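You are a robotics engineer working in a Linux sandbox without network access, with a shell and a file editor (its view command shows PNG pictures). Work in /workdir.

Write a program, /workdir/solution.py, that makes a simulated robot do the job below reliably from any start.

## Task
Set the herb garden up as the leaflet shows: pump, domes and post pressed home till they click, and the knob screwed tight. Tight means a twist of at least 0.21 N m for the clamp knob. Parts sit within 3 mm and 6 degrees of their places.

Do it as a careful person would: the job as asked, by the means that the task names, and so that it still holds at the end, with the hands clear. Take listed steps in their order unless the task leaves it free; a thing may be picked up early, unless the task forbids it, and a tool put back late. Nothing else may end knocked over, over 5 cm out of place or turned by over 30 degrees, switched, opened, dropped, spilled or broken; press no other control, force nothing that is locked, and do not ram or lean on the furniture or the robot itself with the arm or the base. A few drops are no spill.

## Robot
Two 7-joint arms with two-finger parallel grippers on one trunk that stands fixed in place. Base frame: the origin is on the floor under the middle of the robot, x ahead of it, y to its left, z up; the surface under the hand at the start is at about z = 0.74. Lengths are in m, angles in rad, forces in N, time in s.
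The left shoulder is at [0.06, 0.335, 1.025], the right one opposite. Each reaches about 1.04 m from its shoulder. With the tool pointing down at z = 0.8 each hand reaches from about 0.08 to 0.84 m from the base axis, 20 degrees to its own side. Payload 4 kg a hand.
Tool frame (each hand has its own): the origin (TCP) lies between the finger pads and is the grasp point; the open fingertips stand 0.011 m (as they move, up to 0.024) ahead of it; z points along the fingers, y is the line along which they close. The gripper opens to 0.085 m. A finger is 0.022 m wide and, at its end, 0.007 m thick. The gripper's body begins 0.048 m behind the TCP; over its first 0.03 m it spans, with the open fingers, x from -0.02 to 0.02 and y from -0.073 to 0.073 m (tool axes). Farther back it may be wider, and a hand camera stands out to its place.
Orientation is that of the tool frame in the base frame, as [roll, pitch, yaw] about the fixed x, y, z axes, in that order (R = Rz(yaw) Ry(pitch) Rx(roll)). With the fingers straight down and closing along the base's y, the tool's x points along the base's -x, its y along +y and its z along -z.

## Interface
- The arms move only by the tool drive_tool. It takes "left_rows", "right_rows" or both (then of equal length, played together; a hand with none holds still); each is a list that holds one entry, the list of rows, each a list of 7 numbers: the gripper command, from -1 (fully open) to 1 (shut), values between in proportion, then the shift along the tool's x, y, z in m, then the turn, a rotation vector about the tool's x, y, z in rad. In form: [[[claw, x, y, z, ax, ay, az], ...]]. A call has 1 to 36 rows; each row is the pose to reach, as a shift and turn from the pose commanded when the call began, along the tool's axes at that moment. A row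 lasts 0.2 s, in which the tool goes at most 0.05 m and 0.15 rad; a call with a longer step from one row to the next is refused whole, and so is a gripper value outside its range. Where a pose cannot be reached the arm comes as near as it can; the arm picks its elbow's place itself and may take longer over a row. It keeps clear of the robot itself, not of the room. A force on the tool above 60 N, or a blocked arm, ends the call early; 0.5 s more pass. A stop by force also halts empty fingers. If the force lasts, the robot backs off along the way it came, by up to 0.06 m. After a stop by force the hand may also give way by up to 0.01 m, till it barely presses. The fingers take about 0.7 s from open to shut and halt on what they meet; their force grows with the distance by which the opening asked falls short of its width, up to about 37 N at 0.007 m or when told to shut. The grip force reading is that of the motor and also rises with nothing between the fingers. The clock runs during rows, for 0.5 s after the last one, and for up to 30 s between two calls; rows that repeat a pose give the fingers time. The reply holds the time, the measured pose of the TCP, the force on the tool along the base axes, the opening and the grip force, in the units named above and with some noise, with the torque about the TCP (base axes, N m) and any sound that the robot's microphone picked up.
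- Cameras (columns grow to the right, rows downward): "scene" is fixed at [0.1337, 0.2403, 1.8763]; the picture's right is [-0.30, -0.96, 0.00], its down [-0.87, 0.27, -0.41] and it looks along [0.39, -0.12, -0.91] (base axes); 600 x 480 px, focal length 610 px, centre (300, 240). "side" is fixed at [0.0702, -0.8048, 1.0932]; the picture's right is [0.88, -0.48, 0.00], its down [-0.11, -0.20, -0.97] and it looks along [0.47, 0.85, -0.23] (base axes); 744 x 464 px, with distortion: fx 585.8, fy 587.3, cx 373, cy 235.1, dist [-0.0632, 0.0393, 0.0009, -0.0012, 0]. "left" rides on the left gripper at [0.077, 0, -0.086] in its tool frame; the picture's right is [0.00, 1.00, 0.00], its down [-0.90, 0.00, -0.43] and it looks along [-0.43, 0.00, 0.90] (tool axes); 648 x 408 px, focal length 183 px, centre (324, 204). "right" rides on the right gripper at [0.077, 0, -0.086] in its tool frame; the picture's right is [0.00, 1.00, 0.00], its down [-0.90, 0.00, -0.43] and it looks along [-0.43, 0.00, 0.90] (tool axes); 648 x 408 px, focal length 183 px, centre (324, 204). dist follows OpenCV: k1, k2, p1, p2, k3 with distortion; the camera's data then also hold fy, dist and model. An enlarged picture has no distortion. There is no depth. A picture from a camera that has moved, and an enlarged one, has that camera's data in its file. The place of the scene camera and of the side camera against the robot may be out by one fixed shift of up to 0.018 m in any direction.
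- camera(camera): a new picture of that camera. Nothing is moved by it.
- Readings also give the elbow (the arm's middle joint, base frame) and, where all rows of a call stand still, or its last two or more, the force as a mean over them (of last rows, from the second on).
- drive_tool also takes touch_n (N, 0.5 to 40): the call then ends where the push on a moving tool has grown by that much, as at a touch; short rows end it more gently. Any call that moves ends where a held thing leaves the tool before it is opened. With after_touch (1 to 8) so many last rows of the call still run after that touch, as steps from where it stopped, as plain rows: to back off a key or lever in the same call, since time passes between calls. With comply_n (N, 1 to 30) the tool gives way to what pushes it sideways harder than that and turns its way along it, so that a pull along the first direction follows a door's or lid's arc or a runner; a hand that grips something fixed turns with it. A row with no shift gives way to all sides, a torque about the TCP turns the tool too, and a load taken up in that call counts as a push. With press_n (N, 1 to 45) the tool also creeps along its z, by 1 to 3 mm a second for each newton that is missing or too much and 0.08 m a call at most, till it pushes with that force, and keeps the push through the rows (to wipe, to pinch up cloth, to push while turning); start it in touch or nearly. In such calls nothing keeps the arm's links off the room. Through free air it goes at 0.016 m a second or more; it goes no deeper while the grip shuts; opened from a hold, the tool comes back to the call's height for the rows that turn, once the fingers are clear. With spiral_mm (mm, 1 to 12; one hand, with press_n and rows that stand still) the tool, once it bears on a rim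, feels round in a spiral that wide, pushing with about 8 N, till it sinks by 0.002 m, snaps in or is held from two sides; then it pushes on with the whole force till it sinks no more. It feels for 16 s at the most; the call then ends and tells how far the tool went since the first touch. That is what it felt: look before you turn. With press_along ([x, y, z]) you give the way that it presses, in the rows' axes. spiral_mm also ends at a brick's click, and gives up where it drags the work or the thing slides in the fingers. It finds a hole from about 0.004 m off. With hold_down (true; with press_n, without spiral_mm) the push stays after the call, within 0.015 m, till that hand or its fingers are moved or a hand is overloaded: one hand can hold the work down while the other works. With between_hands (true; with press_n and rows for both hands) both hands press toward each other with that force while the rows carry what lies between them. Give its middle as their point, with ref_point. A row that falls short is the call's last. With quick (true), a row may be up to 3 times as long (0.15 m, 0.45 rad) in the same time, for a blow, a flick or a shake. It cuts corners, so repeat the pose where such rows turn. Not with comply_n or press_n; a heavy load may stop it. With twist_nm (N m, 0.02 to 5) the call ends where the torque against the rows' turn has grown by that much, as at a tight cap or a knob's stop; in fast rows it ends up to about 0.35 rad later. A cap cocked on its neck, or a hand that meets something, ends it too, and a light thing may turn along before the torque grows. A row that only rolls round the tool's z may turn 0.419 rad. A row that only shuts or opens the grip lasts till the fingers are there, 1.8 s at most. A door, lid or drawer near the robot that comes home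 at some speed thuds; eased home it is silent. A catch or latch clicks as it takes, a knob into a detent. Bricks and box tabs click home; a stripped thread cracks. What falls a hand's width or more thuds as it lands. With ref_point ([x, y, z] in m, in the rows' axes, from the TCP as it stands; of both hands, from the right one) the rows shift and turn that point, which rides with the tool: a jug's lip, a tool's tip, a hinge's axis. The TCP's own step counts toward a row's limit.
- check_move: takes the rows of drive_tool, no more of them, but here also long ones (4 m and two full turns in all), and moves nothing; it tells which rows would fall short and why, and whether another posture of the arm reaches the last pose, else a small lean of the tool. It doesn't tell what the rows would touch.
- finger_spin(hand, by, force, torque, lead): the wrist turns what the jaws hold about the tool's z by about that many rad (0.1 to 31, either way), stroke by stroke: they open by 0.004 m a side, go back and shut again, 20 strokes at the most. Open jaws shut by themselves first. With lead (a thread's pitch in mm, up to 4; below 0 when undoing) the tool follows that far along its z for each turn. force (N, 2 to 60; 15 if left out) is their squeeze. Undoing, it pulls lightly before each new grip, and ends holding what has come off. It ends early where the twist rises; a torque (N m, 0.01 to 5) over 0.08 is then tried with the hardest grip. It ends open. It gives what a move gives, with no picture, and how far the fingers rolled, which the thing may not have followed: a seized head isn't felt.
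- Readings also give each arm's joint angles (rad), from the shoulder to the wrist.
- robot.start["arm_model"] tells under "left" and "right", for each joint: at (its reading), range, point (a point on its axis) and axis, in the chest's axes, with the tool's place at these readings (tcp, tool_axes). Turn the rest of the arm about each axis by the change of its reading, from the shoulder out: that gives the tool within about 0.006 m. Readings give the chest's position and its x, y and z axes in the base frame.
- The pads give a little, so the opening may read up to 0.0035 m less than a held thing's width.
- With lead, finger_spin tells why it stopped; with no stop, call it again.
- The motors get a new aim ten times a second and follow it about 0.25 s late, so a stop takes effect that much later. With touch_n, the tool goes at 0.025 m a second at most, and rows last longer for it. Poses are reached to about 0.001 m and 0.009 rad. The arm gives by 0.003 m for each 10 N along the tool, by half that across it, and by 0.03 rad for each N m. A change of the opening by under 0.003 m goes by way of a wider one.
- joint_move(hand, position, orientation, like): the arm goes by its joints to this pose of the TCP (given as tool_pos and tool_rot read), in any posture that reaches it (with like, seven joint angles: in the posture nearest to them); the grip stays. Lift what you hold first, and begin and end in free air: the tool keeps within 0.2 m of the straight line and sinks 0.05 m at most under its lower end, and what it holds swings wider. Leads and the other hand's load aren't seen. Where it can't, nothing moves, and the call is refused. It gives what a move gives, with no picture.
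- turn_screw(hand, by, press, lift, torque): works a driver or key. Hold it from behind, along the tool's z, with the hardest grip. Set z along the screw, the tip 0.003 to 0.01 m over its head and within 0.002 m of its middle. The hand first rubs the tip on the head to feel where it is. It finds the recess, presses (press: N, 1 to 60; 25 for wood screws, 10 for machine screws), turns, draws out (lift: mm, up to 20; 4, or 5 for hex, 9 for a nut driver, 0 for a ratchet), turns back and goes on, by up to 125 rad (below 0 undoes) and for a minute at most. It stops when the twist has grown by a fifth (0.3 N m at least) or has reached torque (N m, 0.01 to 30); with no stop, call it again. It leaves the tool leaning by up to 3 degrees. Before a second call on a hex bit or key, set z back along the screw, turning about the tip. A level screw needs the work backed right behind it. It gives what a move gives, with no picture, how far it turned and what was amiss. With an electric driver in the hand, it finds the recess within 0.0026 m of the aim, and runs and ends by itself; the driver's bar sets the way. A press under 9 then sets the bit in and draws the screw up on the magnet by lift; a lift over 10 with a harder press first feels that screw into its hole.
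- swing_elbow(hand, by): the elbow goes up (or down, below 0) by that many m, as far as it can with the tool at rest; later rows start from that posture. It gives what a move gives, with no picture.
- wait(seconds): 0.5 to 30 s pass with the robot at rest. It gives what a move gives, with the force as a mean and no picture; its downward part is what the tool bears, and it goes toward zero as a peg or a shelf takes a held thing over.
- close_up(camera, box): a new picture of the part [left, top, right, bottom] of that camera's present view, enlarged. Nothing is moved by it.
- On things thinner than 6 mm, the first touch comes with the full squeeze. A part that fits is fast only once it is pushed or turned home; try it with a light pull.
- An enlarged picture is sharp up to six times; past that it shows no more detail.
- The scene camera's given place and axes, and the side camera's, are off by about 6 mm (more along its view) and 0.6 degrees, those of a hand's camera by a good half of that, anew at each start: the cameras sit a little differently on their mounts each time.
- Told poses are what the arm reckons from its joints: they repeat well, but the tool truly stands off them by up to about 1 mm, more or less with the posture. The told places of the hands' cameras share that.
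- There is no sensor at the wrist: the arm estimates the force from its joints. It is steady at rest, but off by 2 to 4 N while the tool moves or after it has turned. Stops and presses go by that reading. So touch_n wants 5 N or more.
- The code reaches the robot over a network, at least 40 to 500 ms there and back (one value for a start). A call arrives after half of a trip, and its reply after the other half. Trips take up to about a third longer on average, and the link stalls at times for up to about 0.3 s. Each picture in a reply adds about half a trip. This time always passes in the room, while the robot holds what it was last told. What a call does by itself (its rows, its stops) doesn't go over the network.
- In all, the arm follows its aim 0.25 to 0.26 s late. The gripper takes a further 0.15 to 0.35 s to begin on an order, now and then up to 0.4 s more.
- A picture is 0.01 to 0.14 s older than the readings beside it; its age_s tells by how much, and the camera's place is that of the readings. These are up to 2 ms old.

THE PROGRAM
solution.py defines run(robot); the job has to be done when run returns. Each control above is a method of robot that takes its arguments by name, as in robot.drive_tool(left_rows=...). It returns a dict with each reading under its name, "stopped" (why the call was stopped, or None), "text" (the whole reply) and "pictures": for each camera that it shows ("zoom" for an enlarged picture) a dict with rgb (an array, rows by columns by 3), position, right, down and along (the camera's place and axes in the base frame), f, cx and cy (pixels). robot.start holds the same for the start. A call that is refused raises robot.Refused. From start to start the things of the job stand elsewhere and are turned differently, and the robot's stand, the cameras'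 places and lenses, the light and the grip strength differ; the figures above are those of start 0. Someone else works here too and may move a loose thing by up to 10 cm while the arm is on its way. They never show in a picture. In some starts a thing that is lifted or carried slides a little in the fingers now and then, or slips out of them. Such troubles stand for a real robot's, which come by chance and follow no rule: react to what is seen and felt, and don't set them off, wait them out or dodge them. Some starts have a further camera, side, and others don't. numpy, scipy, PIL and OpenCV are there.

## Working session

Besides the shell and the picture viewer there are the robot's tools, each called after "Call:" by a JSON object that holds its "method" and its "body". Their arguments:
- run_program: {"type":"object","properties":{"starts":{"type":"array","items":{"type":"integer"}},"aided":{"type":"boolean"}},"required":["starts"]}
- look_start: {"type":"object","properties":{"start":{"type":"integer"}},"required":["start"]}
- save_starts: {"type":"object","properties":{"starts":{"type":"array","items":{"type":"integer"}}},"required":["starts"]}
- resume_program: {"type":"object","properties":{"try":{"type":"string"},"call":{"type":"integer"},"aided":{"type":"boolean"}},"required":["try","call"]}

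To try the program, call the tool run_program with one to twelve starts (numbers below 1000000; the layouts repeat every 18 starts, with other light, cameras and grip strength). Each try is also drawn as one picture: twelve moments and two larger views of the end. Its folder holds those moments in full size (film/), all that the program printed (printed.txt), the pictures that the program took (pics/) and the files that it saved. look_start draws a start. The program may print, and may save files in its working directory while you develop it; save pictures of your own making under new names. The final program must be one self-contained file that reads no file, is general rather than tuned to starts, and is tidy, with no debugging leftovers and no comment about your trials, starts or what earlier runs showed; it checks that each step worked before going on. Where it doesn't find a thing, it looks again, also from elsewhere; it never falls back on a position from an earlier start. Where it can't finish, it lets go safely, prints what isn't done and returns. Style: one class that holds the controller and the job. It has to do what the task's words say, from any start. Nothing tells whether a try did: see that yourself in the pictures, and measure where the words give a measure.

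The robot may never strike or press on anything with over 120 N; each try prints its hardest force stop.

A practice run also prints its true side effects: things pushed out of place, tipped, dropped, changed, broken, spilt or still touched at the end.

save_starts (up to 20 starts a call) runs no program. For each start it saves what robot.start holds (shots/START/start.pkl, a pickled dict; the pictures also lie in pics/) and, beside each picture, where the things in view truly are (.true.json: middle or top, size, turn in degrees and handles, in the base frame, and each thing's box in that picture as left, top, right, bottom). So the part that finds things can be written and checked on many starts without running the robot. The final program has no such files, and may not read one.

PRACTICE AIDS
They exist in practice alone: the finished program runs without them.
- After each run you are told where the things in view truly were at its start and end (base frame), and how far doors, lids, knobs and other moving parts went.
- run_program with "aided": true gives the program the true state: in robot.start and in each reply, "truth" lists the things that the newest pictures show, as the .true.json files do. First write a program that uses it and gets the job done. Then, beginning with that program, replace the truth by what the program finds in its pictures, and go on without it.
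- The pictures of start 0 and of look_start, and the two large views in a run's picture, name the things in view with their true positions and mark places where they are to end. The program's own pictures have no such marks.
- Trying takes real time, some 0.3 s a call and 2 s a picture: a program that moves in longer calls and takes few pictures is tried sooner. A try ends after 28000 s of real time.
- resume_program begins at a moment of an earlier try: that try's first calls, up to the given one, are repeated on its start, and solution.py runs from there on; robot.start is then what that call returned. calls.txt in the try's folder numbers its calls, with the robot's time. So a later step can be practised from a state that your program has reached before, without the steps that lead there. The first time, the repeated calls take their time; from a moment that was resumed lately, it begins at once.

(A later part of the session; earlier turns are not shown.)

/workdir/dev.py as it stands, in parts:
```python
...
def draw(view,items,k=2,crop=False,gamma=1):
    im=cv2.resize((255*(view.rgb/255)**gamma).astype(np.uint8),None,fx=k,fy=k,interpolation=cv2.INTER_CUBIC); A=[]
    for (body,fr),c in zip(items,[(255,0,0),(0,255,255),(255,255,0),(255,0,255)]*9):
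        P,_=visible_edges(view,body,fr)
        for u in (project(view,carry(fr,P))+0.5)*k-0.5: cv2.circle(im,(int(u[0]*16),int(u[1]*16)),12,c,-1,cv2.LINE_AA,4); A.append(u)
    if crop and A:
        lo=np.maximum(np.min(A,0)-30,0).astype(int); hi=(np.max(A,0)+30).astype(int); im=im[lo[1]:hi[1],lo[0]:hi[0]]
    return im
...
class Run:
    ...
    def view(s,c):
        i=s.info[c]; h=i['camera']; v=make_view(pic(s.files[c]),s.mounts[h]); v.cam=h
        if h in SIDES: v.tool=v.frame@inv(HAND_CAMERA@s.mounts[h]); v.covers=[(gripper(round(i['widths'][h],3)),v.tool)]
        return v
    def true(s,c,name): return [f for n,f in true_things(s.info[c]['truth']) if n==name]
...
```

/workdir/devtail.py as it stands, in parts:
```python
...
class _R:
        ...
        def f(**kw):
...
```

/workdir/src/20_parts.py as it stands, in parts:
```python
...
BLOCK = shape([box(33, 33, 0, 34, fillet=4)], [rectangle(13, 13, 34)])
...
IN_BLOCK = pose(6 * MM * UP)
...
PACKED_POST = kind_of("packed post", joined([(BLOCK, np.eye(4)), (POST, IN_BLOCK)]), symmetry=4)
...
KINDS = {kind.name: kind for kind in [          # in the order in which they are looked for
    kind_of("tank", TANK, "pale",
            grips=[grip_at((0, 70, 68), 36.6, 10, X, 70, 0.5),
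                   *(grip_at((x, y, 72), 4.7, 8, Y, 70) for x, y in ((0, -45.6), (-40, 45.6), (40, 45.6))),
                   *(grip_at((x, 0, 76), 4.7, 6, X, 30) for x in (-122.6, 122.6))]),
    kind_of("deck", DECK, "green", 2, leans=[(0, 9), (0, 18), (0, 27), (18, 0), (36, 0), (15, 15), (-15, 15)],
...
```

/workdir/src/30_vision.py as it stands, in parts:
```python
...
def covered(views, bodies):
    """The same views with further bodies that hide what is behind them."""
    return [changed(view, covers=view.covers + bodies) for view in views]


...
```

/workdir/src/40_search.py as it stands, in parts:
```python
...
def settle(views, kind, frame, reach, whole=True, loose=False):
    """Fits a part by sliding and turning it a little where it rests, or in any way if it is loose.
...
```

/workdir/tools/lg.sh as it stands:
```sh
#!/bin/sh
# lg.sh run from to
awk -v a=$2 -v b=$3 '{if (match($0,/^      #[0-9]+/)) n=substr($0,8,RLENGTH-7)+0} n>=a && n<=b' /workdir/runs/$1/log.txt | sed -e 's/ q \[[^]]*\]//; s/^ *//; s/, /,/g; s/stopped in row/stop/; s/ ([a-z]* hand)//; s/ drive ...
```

Call:
{"method": "run_program", "body": {"starts": [11,12,14,15], "aided": true}}

```text
start 11: the program ran to its end; ended at 2298 s after 833 calls; force stops 0; side effects: none; picture: runs/019_start11/film.png
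truly, at the start (base frame, m): herb garden tank middle [0.759, 0.15, 0.78], turned -79.0 degrees; planting deck middle [0.463, 0.487, 0.746], turned -100.0 degrees; net basket middle [0.571, 0.335, 0.765], turned -80.0 degrees; basil seed plug middle [0.512, 0.144, 0.769], turned -152.0 degrees; net basket middle [0.408, 0.121, 0.765], turned -137.0 degrees; basil seed plug middle [0.806, -0.046, 0.769], turned -25.0 degrees; net basket middle [0.619, 0.138, 0.765], turned -168.0 degrees; basil seed plug middle [0.616, -0.207, 0.769], turned -177.0 degrees; grow light hood middle [0.744, 0.57, 0.75], turned -88.0 degrees; water pump middle [0.717, 0.357, 0.755], turned 82.0 degrees; grow dome middle [0.704, -0.126, 0.76], turned -88.0 degrees; grow dome middle [0.585, 0.023, 0.76], turned -98.0 degrees; grow dome middle [0.504, 0.004, 0.76], turned -62.0 degrees; lamp post middle [0.839, 0.471, 0.847], turned -87.0 degrees; clamp knob middle [0.524, -0.127, 0.75], turned 112.0 degrees
truly, at the end (base frame, m): herb garden tank middle [0.764, 0.203, 0.78], turned -73.0 degrees; planting deck middle [0.746, 0.198, 0.814], turned -73.0 degrees; net basket middle [0.724, 0.27, 0.809], turned -140.0 degrees; basil seed plug middle [0.512, 0.144, 0.769], turned -152.0 degrees; net basket middle [0.746, 0.198, 0.809], turned -25.0 degrees; basil seed plug middle [0.382, -0.141, 0.769], turned -74.0 degrees; net basket middle [0.767, 0.127, 0.809], turned -167.0 degrees; basil seed plug middle [0.766, 0.127, 0.817], turned -167.0 degrees; grow light hood middle [0.744, 0.57, 0.75], turned -88.0 degrees; water pump middle [0.736, 0.234, 0.763], turned 106.0 degrees; grow dome middle [0.704, -0.126, 0.76], turned -88.0 degrees; grow dome middle [0.585, 0.023, 0.76],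 turned -98.0 degrees; grow dome middle [0.504, 0.004, 0.76], turned -62.0 degrees; lamp post middle [0.839, 0.471, 0.847], turned -87.0 degrees; clamp knob middle [0.524, -0.127, 0.75], turned 112.0 degrees

start 12: the program ran to its end; ended at 4217 s after 1263 calls; force stops 0; side effects: herb basket0 on the floor; picture: runs/019_start12/film.png
truly, at the start (base frame, m): herb garden tank middle [0.674, 0.089, 0.78], turned 97.0 degrees; planting deck middle [0.519, 0.396, 0.746], turned -133.0 degrees; net basket middle [0.354, -0.107, 0.765], turned -2.0 degrees; basil seed plug middle [0.528, 0.176, 0.769], turned -20.0 degrees; net basket middle [0.717, -0.23, 0.765], turned -31.0 degrees; basil seed plug middle [0.453, -0.054, 0.769], turned 52.0 degrees; net basket middle [0.632, -0.359, 0.765], turned -79.0 degrees; basil seed plug middle [0.59, -0.217, 0.769], turned 15.0 degrees; grow light hood middle [0.719, 0.37, 0.75], turned -96.0 degrees; water pump middle [0.587, -0.113, 0.755], turned -30.0 degrees; grow dome middle [0.677, -0.13, 0.76], turned -16.0 degrees; grow dome middle [0.541, -0.353, 0.76], turned -151.0 degrees; grow dome middle [0.722, -0.333, 0.76], turned -153.0 degrees; lamp post middle [0.846, 0.298, 0.847], turned -65.0 degrees; clamp knob middle [0.524, -0.109, 0.75], turned -111.0 degrees
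truly, at the end (base frame, m): herb garden tank middle [0.674, 0.089, 0.78], turned 97.0 degrees; planting deck middle [0.692, 0.092, 0.814], turned -83.0 degrees; net basket middle [0.616, 0.548, 0.023], turned -81.0 degrees; basil seed plug middle [0.528, 0.176, 0.769], turned -20.0 degrees; net basket middle [0.701, 0.017, 0.809], turned 7.0 degrees; basil seed plug middle [0.495, -0.023, 0.757], turned 127.0 degrees; net basket middle [0.38, 0.16, 0.765], turned -62.0 degrees; basil seed plug middle [0.59, -0.217, 0.769], turned 15.0 degrees; grow light hood middle [0.719, 0.37, 0.75], turned -96.0 degrees; water pump middle [0.696, 0.054, 0.763], turned -83.0 degrees; grow dome middle [0.677, -0.13, 0.76], turned -16.0 degrees; grow dome middle [0.541, -0.353, 0.76], turned -151.0 degrees; grow dome middle [0.732, -0.33, 0.76], turned -154.0 degrees; lamp post middle [0.846, 0.298, 0.847], turned -65.0 degrees; clamp knob middle [0.524, -0.109, 0.75], turned -111.0 degrees

start 14: the program ran to its end; ended at 2076 s after 808 calls; force stops 0; side effects: none; picture: runs/019_start14/film.png
truly, at the start (base frame, m): herb garden tank middle [0.637, -0.008, 0.78], turned -2.0 degrees; planting deck middle [0.471, 0.4, 0.746], turned -122.0 degrees; net basket middle [0.683, -0.334, 0.765], turned -68.0 degrees; basil seed plug middle [0.573, 0.165, 0.769], turned -157.0 degrees; net basket middle [0.397, -0.037, 0.765], turned 176.0 degrees; basil seed plug middle [0.777, -0.294, 0.769], turned 12.0 degrees; net basket middle [0.52, -0.188, 0.765], turned 55.0 degrees; basil seed plug middle [0.709, -0.231, 0.769], turned -83.0 degrees; grow light hood middle [0.751, 0.425, 0.75], turned -73.0 degrees; water pump middle [0.475, 0.018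, 0.755], turned 179.0 degrees; grow dome middle [0.753, 0.112, 0.76], turned -83.0 degrees; grow dome middle [0.666, -0.164, 0.76], turned -10.0 degrees; grow dome middle [0.57, -0.298, 0.76], turned -99.0 degrees; lamp post middle [0.879, 0.241, 0.847], turned -66.0 degrees; clamp knob middle [0.393, 0.076, 0.75], turned -97.0 degrees
truly, at the end (base frame, m): herb garden tank middle [0.598, -0.061, 0.78], turned 25.0 degrees; planting deck middle [0.605, -0.078, 0.814], turned -156.0 degrees; net basket middle [0.535, -0.109, 0.809], turned 15.0 degrees; basil seed plug middle [0.535, -0.108, 0.817], turned -132.0 degrees; net basket middle [0.605, -0.077, 0.809], turned 104.0 degrees; basil seed plug middle [0.606, -0.077, 0.817], turned 132.0 degrees; net basket middle [0.673, -0.047, 0.809], turned 144.0 degrees; basil seed plug middle [0.674, -0.048, 0.817], turned -9.0 degrees; grow light hood middle [0.578, -0.27, 0.75], turned 22.0 degrees; water pump middle [0.571, -0.093, 0.763], turned 25.0 degrees; grow dome middle [0.535, -0.109, 0.843], turned -54.0 degrees; grow dome middle [0.605, -0.077, 0.843], turned 18.0 degrees; grow dome middle [0.673, -0.047, 0.843], turned 1.0 degrees; lamp post middle [0.591, -0.215, 0.799], turned 5.0 degrees; clamp knob middle [0.579, -0.022, 0.83], turned 85.0 degrees

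start 15: the program ran to its end; ended at 753 s after 246 calls; force stops 0; side effects: herb plug1 is still touched; picture: runs/019_start15/film.png
truly, at the start (base frame, m): herb garden tank middle [0.7, 0.2, 0.78], turned -23.0 degrees; planting deck middle [0.468, 0.412, 0.746], turned 166.0 degrees; net basket middle [0.438, -0.064, 0.765], turned 158.0 degrees; basil seed plug middle [0.731, -0.011, 0.769], turned -159.0 degrees; net basket middle [0.665, -0.332, 0.765], turned 107.0 degrees; basil seed plug middle [0.711, -0.131, 0.769], turned -130.0 degrees; net basket middle [0.526, -0.171, 0.765], turned -37.0 degrees; basil seed plug middle [0.524, 0.032, 0.769], turned 8.0 degrees; grow light hood middle [0.689, 0.471, 0.75], turned -88.0 degrees; water pump middle [0.487, 0.193, 0.755], turned 23.0 degrees; grow dome middle [0.789, -0.122, 0.76], turned -112.0 degrees; grow dome middle [0.409, 0.076, 0.76], turned -110.0 degrees; grow dome middle [0.759, -0.272, 0.76], turned -24.0 degrees; lamp post middle [0.802, 0.381, 0.847], turned -98.0 degrees; clamp knob middle [0.578, -0.033, 0.75], turned 51.0 degrees; packing block middle [0.802, 0.381, 0.757], turned -98.0 degrees
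truly, at the end (base frame, m): herb garden tank middle [0.7, 0.199, 0.78], turned -23.0 degrees; planting deck middle [0.694, 0.183, 0.814], turned 157.0 degrees; net basket middle [0.624, 0.212, 0.809], turned -164.0 degrees; basil seed plug middle [0.731, -0.011, 0.769], turned -159.0 degrees; net basket middle [0.763, 0.155, 0.809], turned -170.0 degrees; basil seed plug middle [0.195, 0.592, 1.078], turned 171.0 degrees; net basket middle [0.694, 0.183, 0.809], turned -96.0 degrees; basil seed plug middle [0.524, 0.032, 0.769], turned 8.0 degrees; grow light hood middle [0.689, 0.471, 0.75], turned -88.0 degrees; water pump middle [0.659, 0.197, 0.763], turned 157.0 degrees; grow dome middle [0.789, -0.122, 0.76], turned -112.0 degrees; grow dome middle [0.409, 0.076, 0.76], turned -110.0 degrees; grow dome middle [0.759, -0.272, 0.76], turned -24.0 degrees; lamp post middle [0.802, 0.381, 0.847], turned -98.0 degrees; clamp knob middle [0.578, -0.033, 0.75], turned 51.0 degrees
```

```bash
cd /workdir && python tools/sum.py 019
```

```text
== 019_start11 
  #42 miss tank pull none:pump (pump l0>0 t-12>-12) PU DE 
  #121 basket DROP <basket 422 109 763 l73> {bas@133 0.76 l73 e2} (basket l73>0 t-50>23) BA 
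  #181 basket DROP <basket 391 18 763 l73> {bas@193 0.78 l73 e2} (basket l73>0 t-50>23) BA BA 
  #258 plug DROP <plug 585 -171 757 l90> {plu@271 0.85 l90 e1} (plug l90>0 t37>-53) PL 
  #304 plug does not sit as it should {plu@317 0.40 l0 e256} {plu@323 0.33 l76 e250} {plu@329 0.50 l1 e3} {plu@335 0.39 l4 e255} {plu@341 0.32 l96 e267} {plu@347 0.43 l1 e3} {plu@354 0.44 l90 e614} {plu@360 0.45 l0 e348} 
  #371 miss plug {plu@383 0.36 l0 e254} {plu@389 0.32 l0 e261} {plu@396 0.46 l87 e443} {plu@403 0.37 l11 e263} {plu@409 0.30 l0 e260} {plu@416 0.43 l90 e440} {plu@422 0.48 l89 e617} none:plug none:plug none:plug 
  #421 no hand can get at plug {plu@434 0.34 l0 e276} {plu@440 0.36 l90 e334} {plu@447 0.45 l89 e617} {plu@454 0.32 l0 e276} {plu@460 0.35 l90 e333} {plu@467 0.43 l90 e568} {plu@473 0.50 l90 e353} {plu@479 0.45 l88 e357} none:plug none:plug none:plug 
  #478 no hand can get at plug {plu@491 0.35 l0 e256} {plu@498 0.42 l0 e456} {plu@505 0.33 l0 e276} {plu@511 0.37 l90 e277} {plu@518 0.42 l87 e446} {plu@525 0.34 l90 e272} {plu@532 0.47 l89 e617} none:plug none:plug none:plug 
  #531 no hand can get at plug {plu@544 0.38 l90 e277} {plu@550 0.29 l79 e267} {plu@557 0.45 l104 e533} {plu@564 0.39 l0 e254} {plu@570 0.31 l90 e266} {plu@577 0.43 l89 e617} {plu@583 0.47 l90 e386} ? {plu@600 0.37 l90 e334} {plu@607 0.43 l90 e366} {plu@613 0.45 l90 e615} {plu@620 0.39 l90 e309} {plu@627 0.42 l90 e364} {plu@633 0.39 l89 e618} {plu@639 0.49 l90 e353} {plu@645 0.46 l90 e355} ? {plu@660 0.37 l9 e257} {p
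  #692 no hand can get at plug {plu@705 0.36 l0 e255} {plu@711 0.29 l88 e266} {plu@718 0.45 l89 e617} {plu@725 0.36 l90 e278} {plu@731 0.32 l99 e267} {plu@738 0.43 l90 e618} {plu@744 0.46 l90 e466} ? ? {plu@763 0.55 l1 e5} {plu@769 0.36 l90 e334} {plu@775 0.30 l108 e267} {plu@782 0.44 l89 e617} {plu@789 0.63 l1 e4} 
  #790 t2139.5 l drive 16  [0.7085, 0.1182, 1.0495] w 0.0504 left hand out of reach, approached as far as the arm can: row 6 (row 6: joint 1 at its end (1 is at the shoulder); short by 0.017 m and 0.035
 
  ...
  #824 plug does not go onto its seat END left [plug, plug, plug, dome, dome, dome, post, hood, knob] tight False cpu 488
== 019_start12 PU DE 
  #81 basket DROP <basket 654 -274 763 l73> {bas@93 0.82 l73 e1} (basket l73>0 t-12>61) BA 
  #139 basket DROP <plug 495 -023 757 l90> {bas@151 0.35 l73 e203} {plu@151 0.90 l90 e1} {bas@158 0.14 l73 e42} {bas@165 0.16 l73 e101} {bas@171 0.19 l73 e227} {bas@178 0.17 l73 e43} {bas@185 0.22 l73 e100} {bas@191 0.00 l0 e75} {bas@197 0.00 l0 e75} {bas@204 0.00 l0 e75} {bas@210 0.00 l0 e75} {bas@217 0.00 l0 e75} {bas@223 0.00 l0 e75} 
  #228 t739.3 r drive 16  [0.4751, -0.0216, 1.0497] w 0.0851 right hand out of reach, approached as far as the arm can: row 13 (row 13: joint 1 at its end (1 is at the shoulder); short by 0.003 m and 0.
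 
  #228 right hand did not get through: out of reach 
  #229 t740.4 r drive 3  [0.4771, -0.0223, 1.0593] w 0.0851 right hand out of reach, approached as far as the arm can: row 1 (row 1: joint 1 at its end (1 is at the shoulder); short by 0.008 m and 0.0 r
 <plug 495 -023 757 l90> {bas@242 0.17 l180 e223} {bas@249 0.27 l171 e31} {bas@255 0.31 l0 e133} {bas@262 0.17 l180 e224} {bas@269 0.22 l180 e30} {bas@275 0.25 l0 e213} {bas@282 0.00 l0 e76} {bas@288 0.00 l0 e76} {bas@295 0.00 l0 e76} {bas@301 0.00 l0 e76} {bas@308 0.00 l0 e76} {bas@314 0.11 l180 e227} {bas@320 0.39 l73 e78} {bas@327 0.00 l0 e75} {bas@333 0.00 l0 e75} {bas@340 0.00 l0 e75} {bas@346 0.00 l0 e75} {bas@
  #351 no hand can get at basket <plug 495 -023 757 l90> 
  #363 t1202.4 l drive 17  [0.5884, 0.0889, 1.0495] w 0.0851 left hand out of reach, approached as far as the arm can: row 15 (row 15: joint 1 at its end (1 is at the shoulder); short by 0.007 m and 0.1
 {bas@364 0.43 l73 e183} {bas@370 0.17 l73 e40} {bas@376 0.28 l0 e133} 
  #381 t1277.8 l drive 17  [0.5893, 0.0882, 1.0503] w 0.0851 left hand out of reach, approached as far as the arm can: row 15 (row 15: joint 1 at its end (1 is at the shoulder); short by 0.004 m and 0.0
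 {bas@382 0.41 l73 e183} {bas@388 0.17 l73 e40} {bas@394 0.27 l0 e134} {bas@401 0.00 l0 e76} {bas@407 0.00 l0 e76} {bas@413 0.18 l73 e216} {bas@420 0.00 l0 e76} {bas@426 0.00 l0 e76} {bas@433 0.00 l0 e76} {bas@439 0.00 l0 e76} {bas@445 0.23 l73 e83} {bas@452 0.00 l0 e76} {bas@458 0.00 l0 e76} {bas@465 0.00 l0 e76} {bas@471 0.00 l0 e76} {bas@477 0.57 l75 e195} none:basket none:basket none:basket 
  ...
  #1263 right hand did not get through: out of reach END left [basket, basket, plug, plug, plug, dome, dome, dome, post, hood, knob] tight False cpu 959
== 019_start14 none:pump (pump l0>0 t0>-0) PU DE 
  #94 basket DROP <basket 672 -224 763 l73> {bas@106 0.76 l73 e2} (basket l73>0 t-50>23) BA 
  #150 basket DROP <basket 267 167 763 l73> {bas@162 0.82 l73 e1} (basket l73>0 t-50>23) BA BA 
  #225 plug DROP <plug 8 -16 757 l90> {plu@237 0.89 l90 e2} (plug l90>0 t36>-53) PL 
  #285 plug DROP <plug 307 -135 757 l90> {plu@297 0.82 l90 e2} (plug l90>0 t-37>53) 
  #327 miss plug {plu@339 0.87 l0 e1} PL PL 
  #387 dome DROP {dom@399 0.81 l0 e3} DO DO DO pull ? 
  #469 miss post {pos@481 0.43 l90 e146} {pac@481 0.74 l0 e0} PO HO*3 
  #532 knob DROP <knob 389 069 755 l90> {kno@544 0.76 l90 e1} (knob l90>0 t-37>53) 
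  #562 t1402.9 r drive 6  [0.3688, 0.1668, 0.8151] w 0.0488 right hand out of reach, approached as far as the arm can: row 5 (row 5: the arm would meet the other arm; short by 0.013 m and 0.0 rad)
 
  #563 t1404.0 r drive 2  [0.3687, 0.1669, 0.8155] w 0.0488 right hand out of reach, approached as far as the arm can: row 1 (row 1: the arm would meet the other arm; short by 0.013 m and 0.0 rad)
 
  ...
  #806 no hand can get at knob END left [knob] tight False cpu 438
== 019_start15 PU DE 
  #79 basket DROP {bas@91 0.73 l0 e1} BA 
  #123 basket DROP <basket 761 -074 763 l73> {bas@135 0.76 l73 e1} (basket l73>0 t12>-61) BA BA 
  #198 plug DROP <plug 728 -088 757 l90> {plu@211 0.78 l90 e1} (plug l90>0 t-11>78) 
  #222 t612.8 l drive 20  [0.4058, -0.1786, 0.8582] w 0.0328 left hand out of reach, approached as far as the arm can: row 17 (row 17: the arm would meet the other arm; short by 0.005 m and 0.017 rad)
 
  #222 left hand did not get through: out of reach 
  #225 t633.1 l drive 31  [0.3522, -0.1053, 1.1205] w 0.0328 left hand out of reach, approached as far as the arm can: row 21 (row 21: the arm would meet the other arm; short by 0.032 m and 0.07 rad)
 
  #225 left hand did not get through: out of reach 
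  #228 t651.5 l drive 31  [0.3502, -0.1043, 1.1177] w 0.0328 left hand out of reach, approached as far as the arm can: row 21 (row 21: the arm would meet the other arm; short by 0.032 m and 0.07 rad)
 
  #228 left hand did not get through: out of reach 
  ...
  #244 left hand did not get through: out of reach END left [plug, plug, plug, dome, dome, dome, post, hood, knob] tight False cpu 133
```

```bash
cd /workdir && python tools/sum.py 019_start14 40 | sed -n '14,34p' | grep -v "^ *$" | cut -c1-260 | head -8; echo; tools/lg.sh 019_start11 34 40 130 | grep -v "settle [^t]"; echo; tools/lg.sh 019_start14 314 324 130 | grep -v "settle [^p]"; echo;  tools/lg.sh 019_start14 458 466 130 | grep -v "settle [^p]"; tools/lg.sh 019_start11 304 304 | grep fit
```

```text
  #563 right hand was stopped: out of reach 
  #564 t1404.8 r drive 15  [0.3687, 0.1669, 0.8155] w 0.0488 right hand out of reach, approached as far as the arm can: row 1 (row 1: the arm would meet the other arm; short by 0.019 m and 0.0 rad)
 <hood 578 -27 75 l180> <post 591 -215 799 l112> <knob 2 -6 1.081 l12> KN 
  #591 knob does not sit as it should <hood 578 -27 75 l180> <post 591 -215 799 l112> <knob 579 -022 83 l19> {kno@604 0.54 l115 e333} {kno@610 0.41 l94 e348} {kno@616 0.41 l90 e113} {kno@622 0.57 l115 e344} none:knob none:knob 
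  #621 no hand can get at knob <hood 578 -27 75 l180> <post 591 -215 799 l112> <knob 579 -022 83 l19> {kno@634 0.47 l90 e351} {kno@640 0.39 l90 e344} {kno@646 0.43 l90 e350} {kno@652 0.39 l95 e347} {kno@658 0.00 l0 e161} {kno@664 0.28 l0 e124} {kno@670 0.24 l9
  #758 not found: knob <hood 578 -27 75 l180> <post 591 -215 799 l112> <knob 579 -022 83 l19> {kno@771 0.38 l90 e324} {kno@777 0.39 l90 e344} {kno@783 0.48 l119 e323} none:knob none:knob 
  #782 no hand can get at knob <hood 578 -27 75 l180> <post 591 -215 799 l112> <knob 579 -022 83 l19> {kno@795 0.58 l119 e318} {kno@801 0.40 l90 e308} {kno@807 0.50 l115 e322} none:knob none:knob 
  #806 no hand can get at knob END left [knob] tight False cpu 438

#35 t121.3 l 1  [0.7162,0.266,0.8981] F [2.6,-0.7,-1.8] w 0.0228
#36 t125.2 l 12 12 [0.7172,0.2661,0.8388] F [3.3,-1.8,1.3] w 0.0228
#37 t126.5 l 3 12 [0.7169,0.2662,0.8353] F [2.8,1.6,2.2] w 0.0231
#38 t128.0 l 1  [0.7164,0.2661,0.8339] F [1.4,0.8,-0.9] w 0.0
#39 t129.0 l 2  [0.7163,0.2661,0.8339] F [1.2,0.9,-0.9] w 0.0
#40 t130.3 l 1  [0.7163,0.2659,0.8343] F [-0.3,1.6,-0.4] w 0.0228

#314 t786.2 l 2  [0.3716,-0.145,0.7849] F [-0.1,1.2,-0.7] w 0.0504
#315 t788.1 l 6  [0.3709,-0.1453,0.8603] F [2.0,-0.1,-1.2] w 0.0504
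PLAN plug [380.0 -140.0 740.0|y30.0 l0.0] right grip [ 0.  0. 53.] head -0>-17 tilt 0>-0 to [638.4 -25.9 788.0|y12.9 l0.0] cost 1.
#316 t801.1 l 36  [0.2209,0.5961,1.1016] F [1.0,1.9,0.2] w 0.0504
#317 t802.2 l 2  [0.2004,0.6003,1.1003] F [0.9,0.7,0.4] w 0.0504
#318 t807.4 r 23  [0.3812,-0.1399,0.8862] F [-1.2,0.1,0.0] w 0.0504
settle plug pic 319 0.87 col 0.93 1.00 (1.5 -0.8 0.0|0.0 0.0 0.0)  ERR(0.7 0.1 -0.2 tilt0)
#320 t808.6 r 1  [0.3826,-0.1403,0.8763] F [-1.3,0.2,-0.1] w 0.0504
#321 t811.9 r 13 12 [0.3826,-0.1401,0.8162] F [-0.1,-1.0,0.4] w 0.0504
#322 t813.1 r 3 12 [0.3822,-0.1403,0.8111] F [0.6,-0.3,0.3] w 0.0504
#323 t814.8 r 1  [0.3823,-0.1402,0.8114] F [0.6,-0.1,0.2] w 0.0
#324 t815.8 r 2  [0.3823,-0.1402,0.8114] F [0.5,-0.2,0.2] w 0.0

#458 t1123.0 l 2  [0.6036,0.0464,0.8206] F [0.3,0.8,-1.8] w 0.0547
#459 t1124.9 l 6  [0.5999,0.0441,0.8953] F [-0.8,0.0,-2.1] w 0.0547
PLAN post [884.0 241.9 746.0|y24.0 l0.0] left grip [  0.   0. 158.] head 24>-1 tilt 37>37 to [604.6 42.4 785.0|y-1.3 l0.0] cost 1.
#461 t1131.4 l 25  [0.8742,0.2385,0.9914] F [0.2,0.8,-1.3] w 0.0381
settle post pic 462 0.76 col 1.00 0.73 (-5.9 -11.6 0.0|0.0 0.0 -0.3)  ERR(4.3 -12.1 0.5 y-0.3 tilt0)
TAKE False w 38.1
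PLAN post [883.3 228.9 746.0|y23.7 l0.0] left grip [  0.   0. 158.] head 24>-1 tilt 37>37 to [604.6 42.4 785.0|y-1.3 l0.0] cost 1.
#463 t1133.0 l 3  [0.8739,0.2251,0.9925] F [0.1,-0.3,-0.5] w 0.0381
settle post pic 464 0.71 col 1.00 0.73 (-0.5 -5.9 0.0|0.0 0.0 -1.0)  ERR(6.3 -17.8 0.5 y-1.4 tilt0)
#465 t1134.2 l 1  [0.8754,0.2188,0.9821] F [0.0,1.0,0.3] w 0.0381
#466 t1136.8 l 12 12 [0.8764,0.2195,0.9591] F [-0.2,-0.8,-0.3] w 0.0381 stop 9: TOUCH
fit plug pic 305 0.80 (-0.0 -0.2 4.3|0.3 0.5 -0.1)  ERR(-0.5 -0.0 4.0 tilt0)
```

```bash
cd /workdir && python - <<'E'
import pickle,glob,re
s=pickle.load(open(glob.glob('shots/*/start.pkl')[0],'rb'))
m=s['arm_model']['left']; print(m.keys() if isinstance(m,dict) else type(m))
print([j['range'] for j in m['joints']])
for l in open('runs/019_start12/log.txt'):
    a=re.match(r'\s+#(\d+) t\S+ r .*?(\[.*?\]).* q (\[.*?\])',l)
    if a and 145<int(a[1])<230 and int(a[1])%3==0: print(a[1],a[2],re.sub(' +',' ',a[3]))
E
```

```text
dict_keys(['at', 'range', 'point', 'axis', 'slides', 'tcp', 'tool_axes'])Traceback (most recent call last):
  File "<stdin>", line 4, in <module>
KeyError: 'joints'
```

```bash
cd /workdir && grep -h "search plug x3 pic 339" runs/019_start14/log.txt | cut -c1-100; tools/lg.sh 019_start11 32 50 150 | grep "tank"; python - <<'E'
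import sys; sys.path.insert(0,'/workdir')
from dev import *
import re
s=pickle.load(open(glob.glob('shots/*/start.pkl')[0],'rb'))
print(s['arm_model']['left']['range'],s['arm_model']['right']['range'][0],np.round(s['arm_model']['left']['axis'][0],2))
for l in open('runs/019_start12/log.txt'):
    a=re.match(r'\s+#(\d+) t\S+ r .*?(\[.*?\]).* q (\[.*?\])',l)
    if a and 180<int(a[1])<230: print(a[1],a[2],re.sub(' +',' ',a[3]))
R=Run('019_start14'); v=R.view(462); f=[f for n,f in R.info[462]['things'] if n=='post'][0]; t=R.true(462,'post')[0]; print(t[:3,3],f[:3,3])
for fr in (f,t):
  for reach in (.003,.012):
    a=settle(covered([v],[(BLOCK,fr@inv(IN_BLOCK))]),KINDS['post'],fr,reach,False); b=settle([v],PACKED_POST,fr@inv(IN_BLOCK),reach,False); print(a[1],(a[0]-t)[:2,3],b[1],(b[0]-t)[:2,3])
Image.fromarray(draw(v,[(PACKED_POST.body,t@inv(IN_BLOCK))],3,True)).save('v/s.png')
E
tools/lg.sh 019_start14 564 567 200 | cut -c1-120
```

```text
   search plug x3 pic 339 0.87[331.2 -129.7 740.0|y-0.0 l0.0] ERR(1.2 -0.7 -0.2 tilt0) 4.6s
settle tank pic 34 0.73 col 0.67 1.00 (0.3 -3.0 0.0|0.0 0.0 -0.5)  ERR(-2.9 -1.5 0.0 y-0.7 tilt0)
Setback: the fingers did not get hold of the tank
TRUTH {'tank': 1} ('tank',[0.78,0.199,0.78],0,0.74)
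search tank x1 pic 48 0.79[763.4 196.1 740.0|y-79.3 l0.0] ERR(1.2 0.4 -0.0 y-0.3 tilt0) 4.2s
PLAN tank [763.4 196.1 740.0|y-79.3 l0.0] left grip [-122.6    0.    76. ] head 11>11 tilt 12>12 to [733.4 196.1 740.0|y-79.3 l0.0] cost 0.2 0.1s #48
settle tank pic 50 0.81 col 0.75 0.97 (1.0 -3.5 0.0|0.0 0.0 -0.5)  ERR(-2.0 -1.3 -0.0 y-0.8 tilt0)
[[-3.05433, 3.05433], [-2.19911, 2.19911], [-3.05433, 3.05433], [0.03491, 2.53073], [-3.05433, 3.05433], [-2.04204, 2.04204], [-3.05433, 3.05433]] [-3.05433, 3.05433] [ 0.  0. -1.]
182 [0.4035, -0.0753, 1.0503] [ 0.9 0. 0.2 1.9 -0. 0.8 0. ]
184 [0.361, -0.0197, 1.0501] [ 0.9 0.3 0.1 1.5 -0. 1.4 1.2]
186 [0.2807, -0.4713, 1.0499] [ 0.3 -0.2 0.8 2. 0.1 1.3 -1.2]
188 [0.3003, -0.404, 1.0498] [ 0.7 -0.5 0.6 2.1 0.4 1.2 -0.5]
190 [0.3195, -0.337, 1.0498] [ 1.4 -0.4 1.1 2. 0.3 1.4 0.6]
192 [0.3193, -0.3259, 1.0502] [ 0.8 -0.2 0.7 2. 0.1 1.3 -1.2]
194 [0.2984, -0.2593, 1.0502] [ 1.2 -0.4 0.6 2.1 0.3 1.2 -0.5]
196 [0.2773, -0.1926, 1.0504] [ 1.9 -0.3 1. 2. 0.3 1.4 0.6]
198 [0.2001, -0.5999, 1.1005] [ 0.6 -0.4 1.2 1.7 0.4 1.6 -0.5]
212 [0.4795, -0.4815, 1.0508] [ 2.1 -0.5 2. 1.5 0.5 1.5 -1.5]
214 [0.4911, -0.4132, 1.0506] [ 1.6 -0.5 1.4 1.9 0.8 1. -0.7]
216 [0.5041, -0.3435, 1.0505] [ 2.3 -0.8 1.5 1.5 0.8 1.7 0.4]
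218 [0.5057, -0.3176, 1.0507] [ 2.5 -0.5 2.1 1.5 0.4 1.4 -1.5]
220 [0.4921, -0.2494, 1.0502] [ 2. -0.4 1.4 1.9 0.7 0.9 -0.6]
222 [0.4779, -0.181, 1.05] [ 2.7 -0.8 1.5 1.5 0.8 1.7 0.4]
224 [0.5396, -0.1313, 1.0499] [ 3. -0.6 2.2 1.2 0.5 1.6 -1.5]
226 [0.5038, -0.0717, 1.0498] [ 2.6 -0.5 1.7 1.8 0.8 0.9 -0.7]
228 [0.4751, -0.0216, 1.0497] [ 3.1 -0.8 1.6 1.3 0.8 1.6 0.4]
229 [0.4771, -0.0223, 1.0593] [ 3.1 -0.8 1.6 1.2 0.8 1.6 0.4]
[0.879 0.241 0.746] [0.884  0.2419 0.746 ]
0.5909499780988781 [0.0067 0.0028] 0.725221265764161 [-0.0004 -0.0003]
0.7638833171588629 [ 0.0043 -0.0121] 0.7534819084952216 [-0.0006 -0.0002]
0.8265189733305118 [-0.0006 -0.0002] 0.7586895639230098 [-0.0006 -0.0003]
0.8265656146077012 [-0.0007 -0.0002] 0.7561266466124761 [-0.0006 -0.0002]
#564 t1404.8 r 15  [0.3687,0.1669,0.8155] F [1.2,-0.3,-0.5] w 0.0488 right hand out of reach,approached as far as the ar
#565 t1413.0 r joint 0  [0.4199,-0.3603,1.1202] F [0.3,0.0,-1.1] w 0.0488 heard: pop
PLAN knob [380.0 160.0 740.0|y-30.0 l0.0] right grip [ 0.  0. 11.] head 45>59 tilt 12>12 to [606.0 42.6 981.0|y-16.3 l0.
#566 t1419.0 r 25  [0.3763,0.1572,0.8427] F [1.2,-1.0,-0.2] w 0.0488
settle knob pic 567 0.74 col 1.00 1.00 (0.3 0.5 0.0|0.0 0.0 0.0)  ERR(0.5 -0.8 0.0 tilt0)
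```

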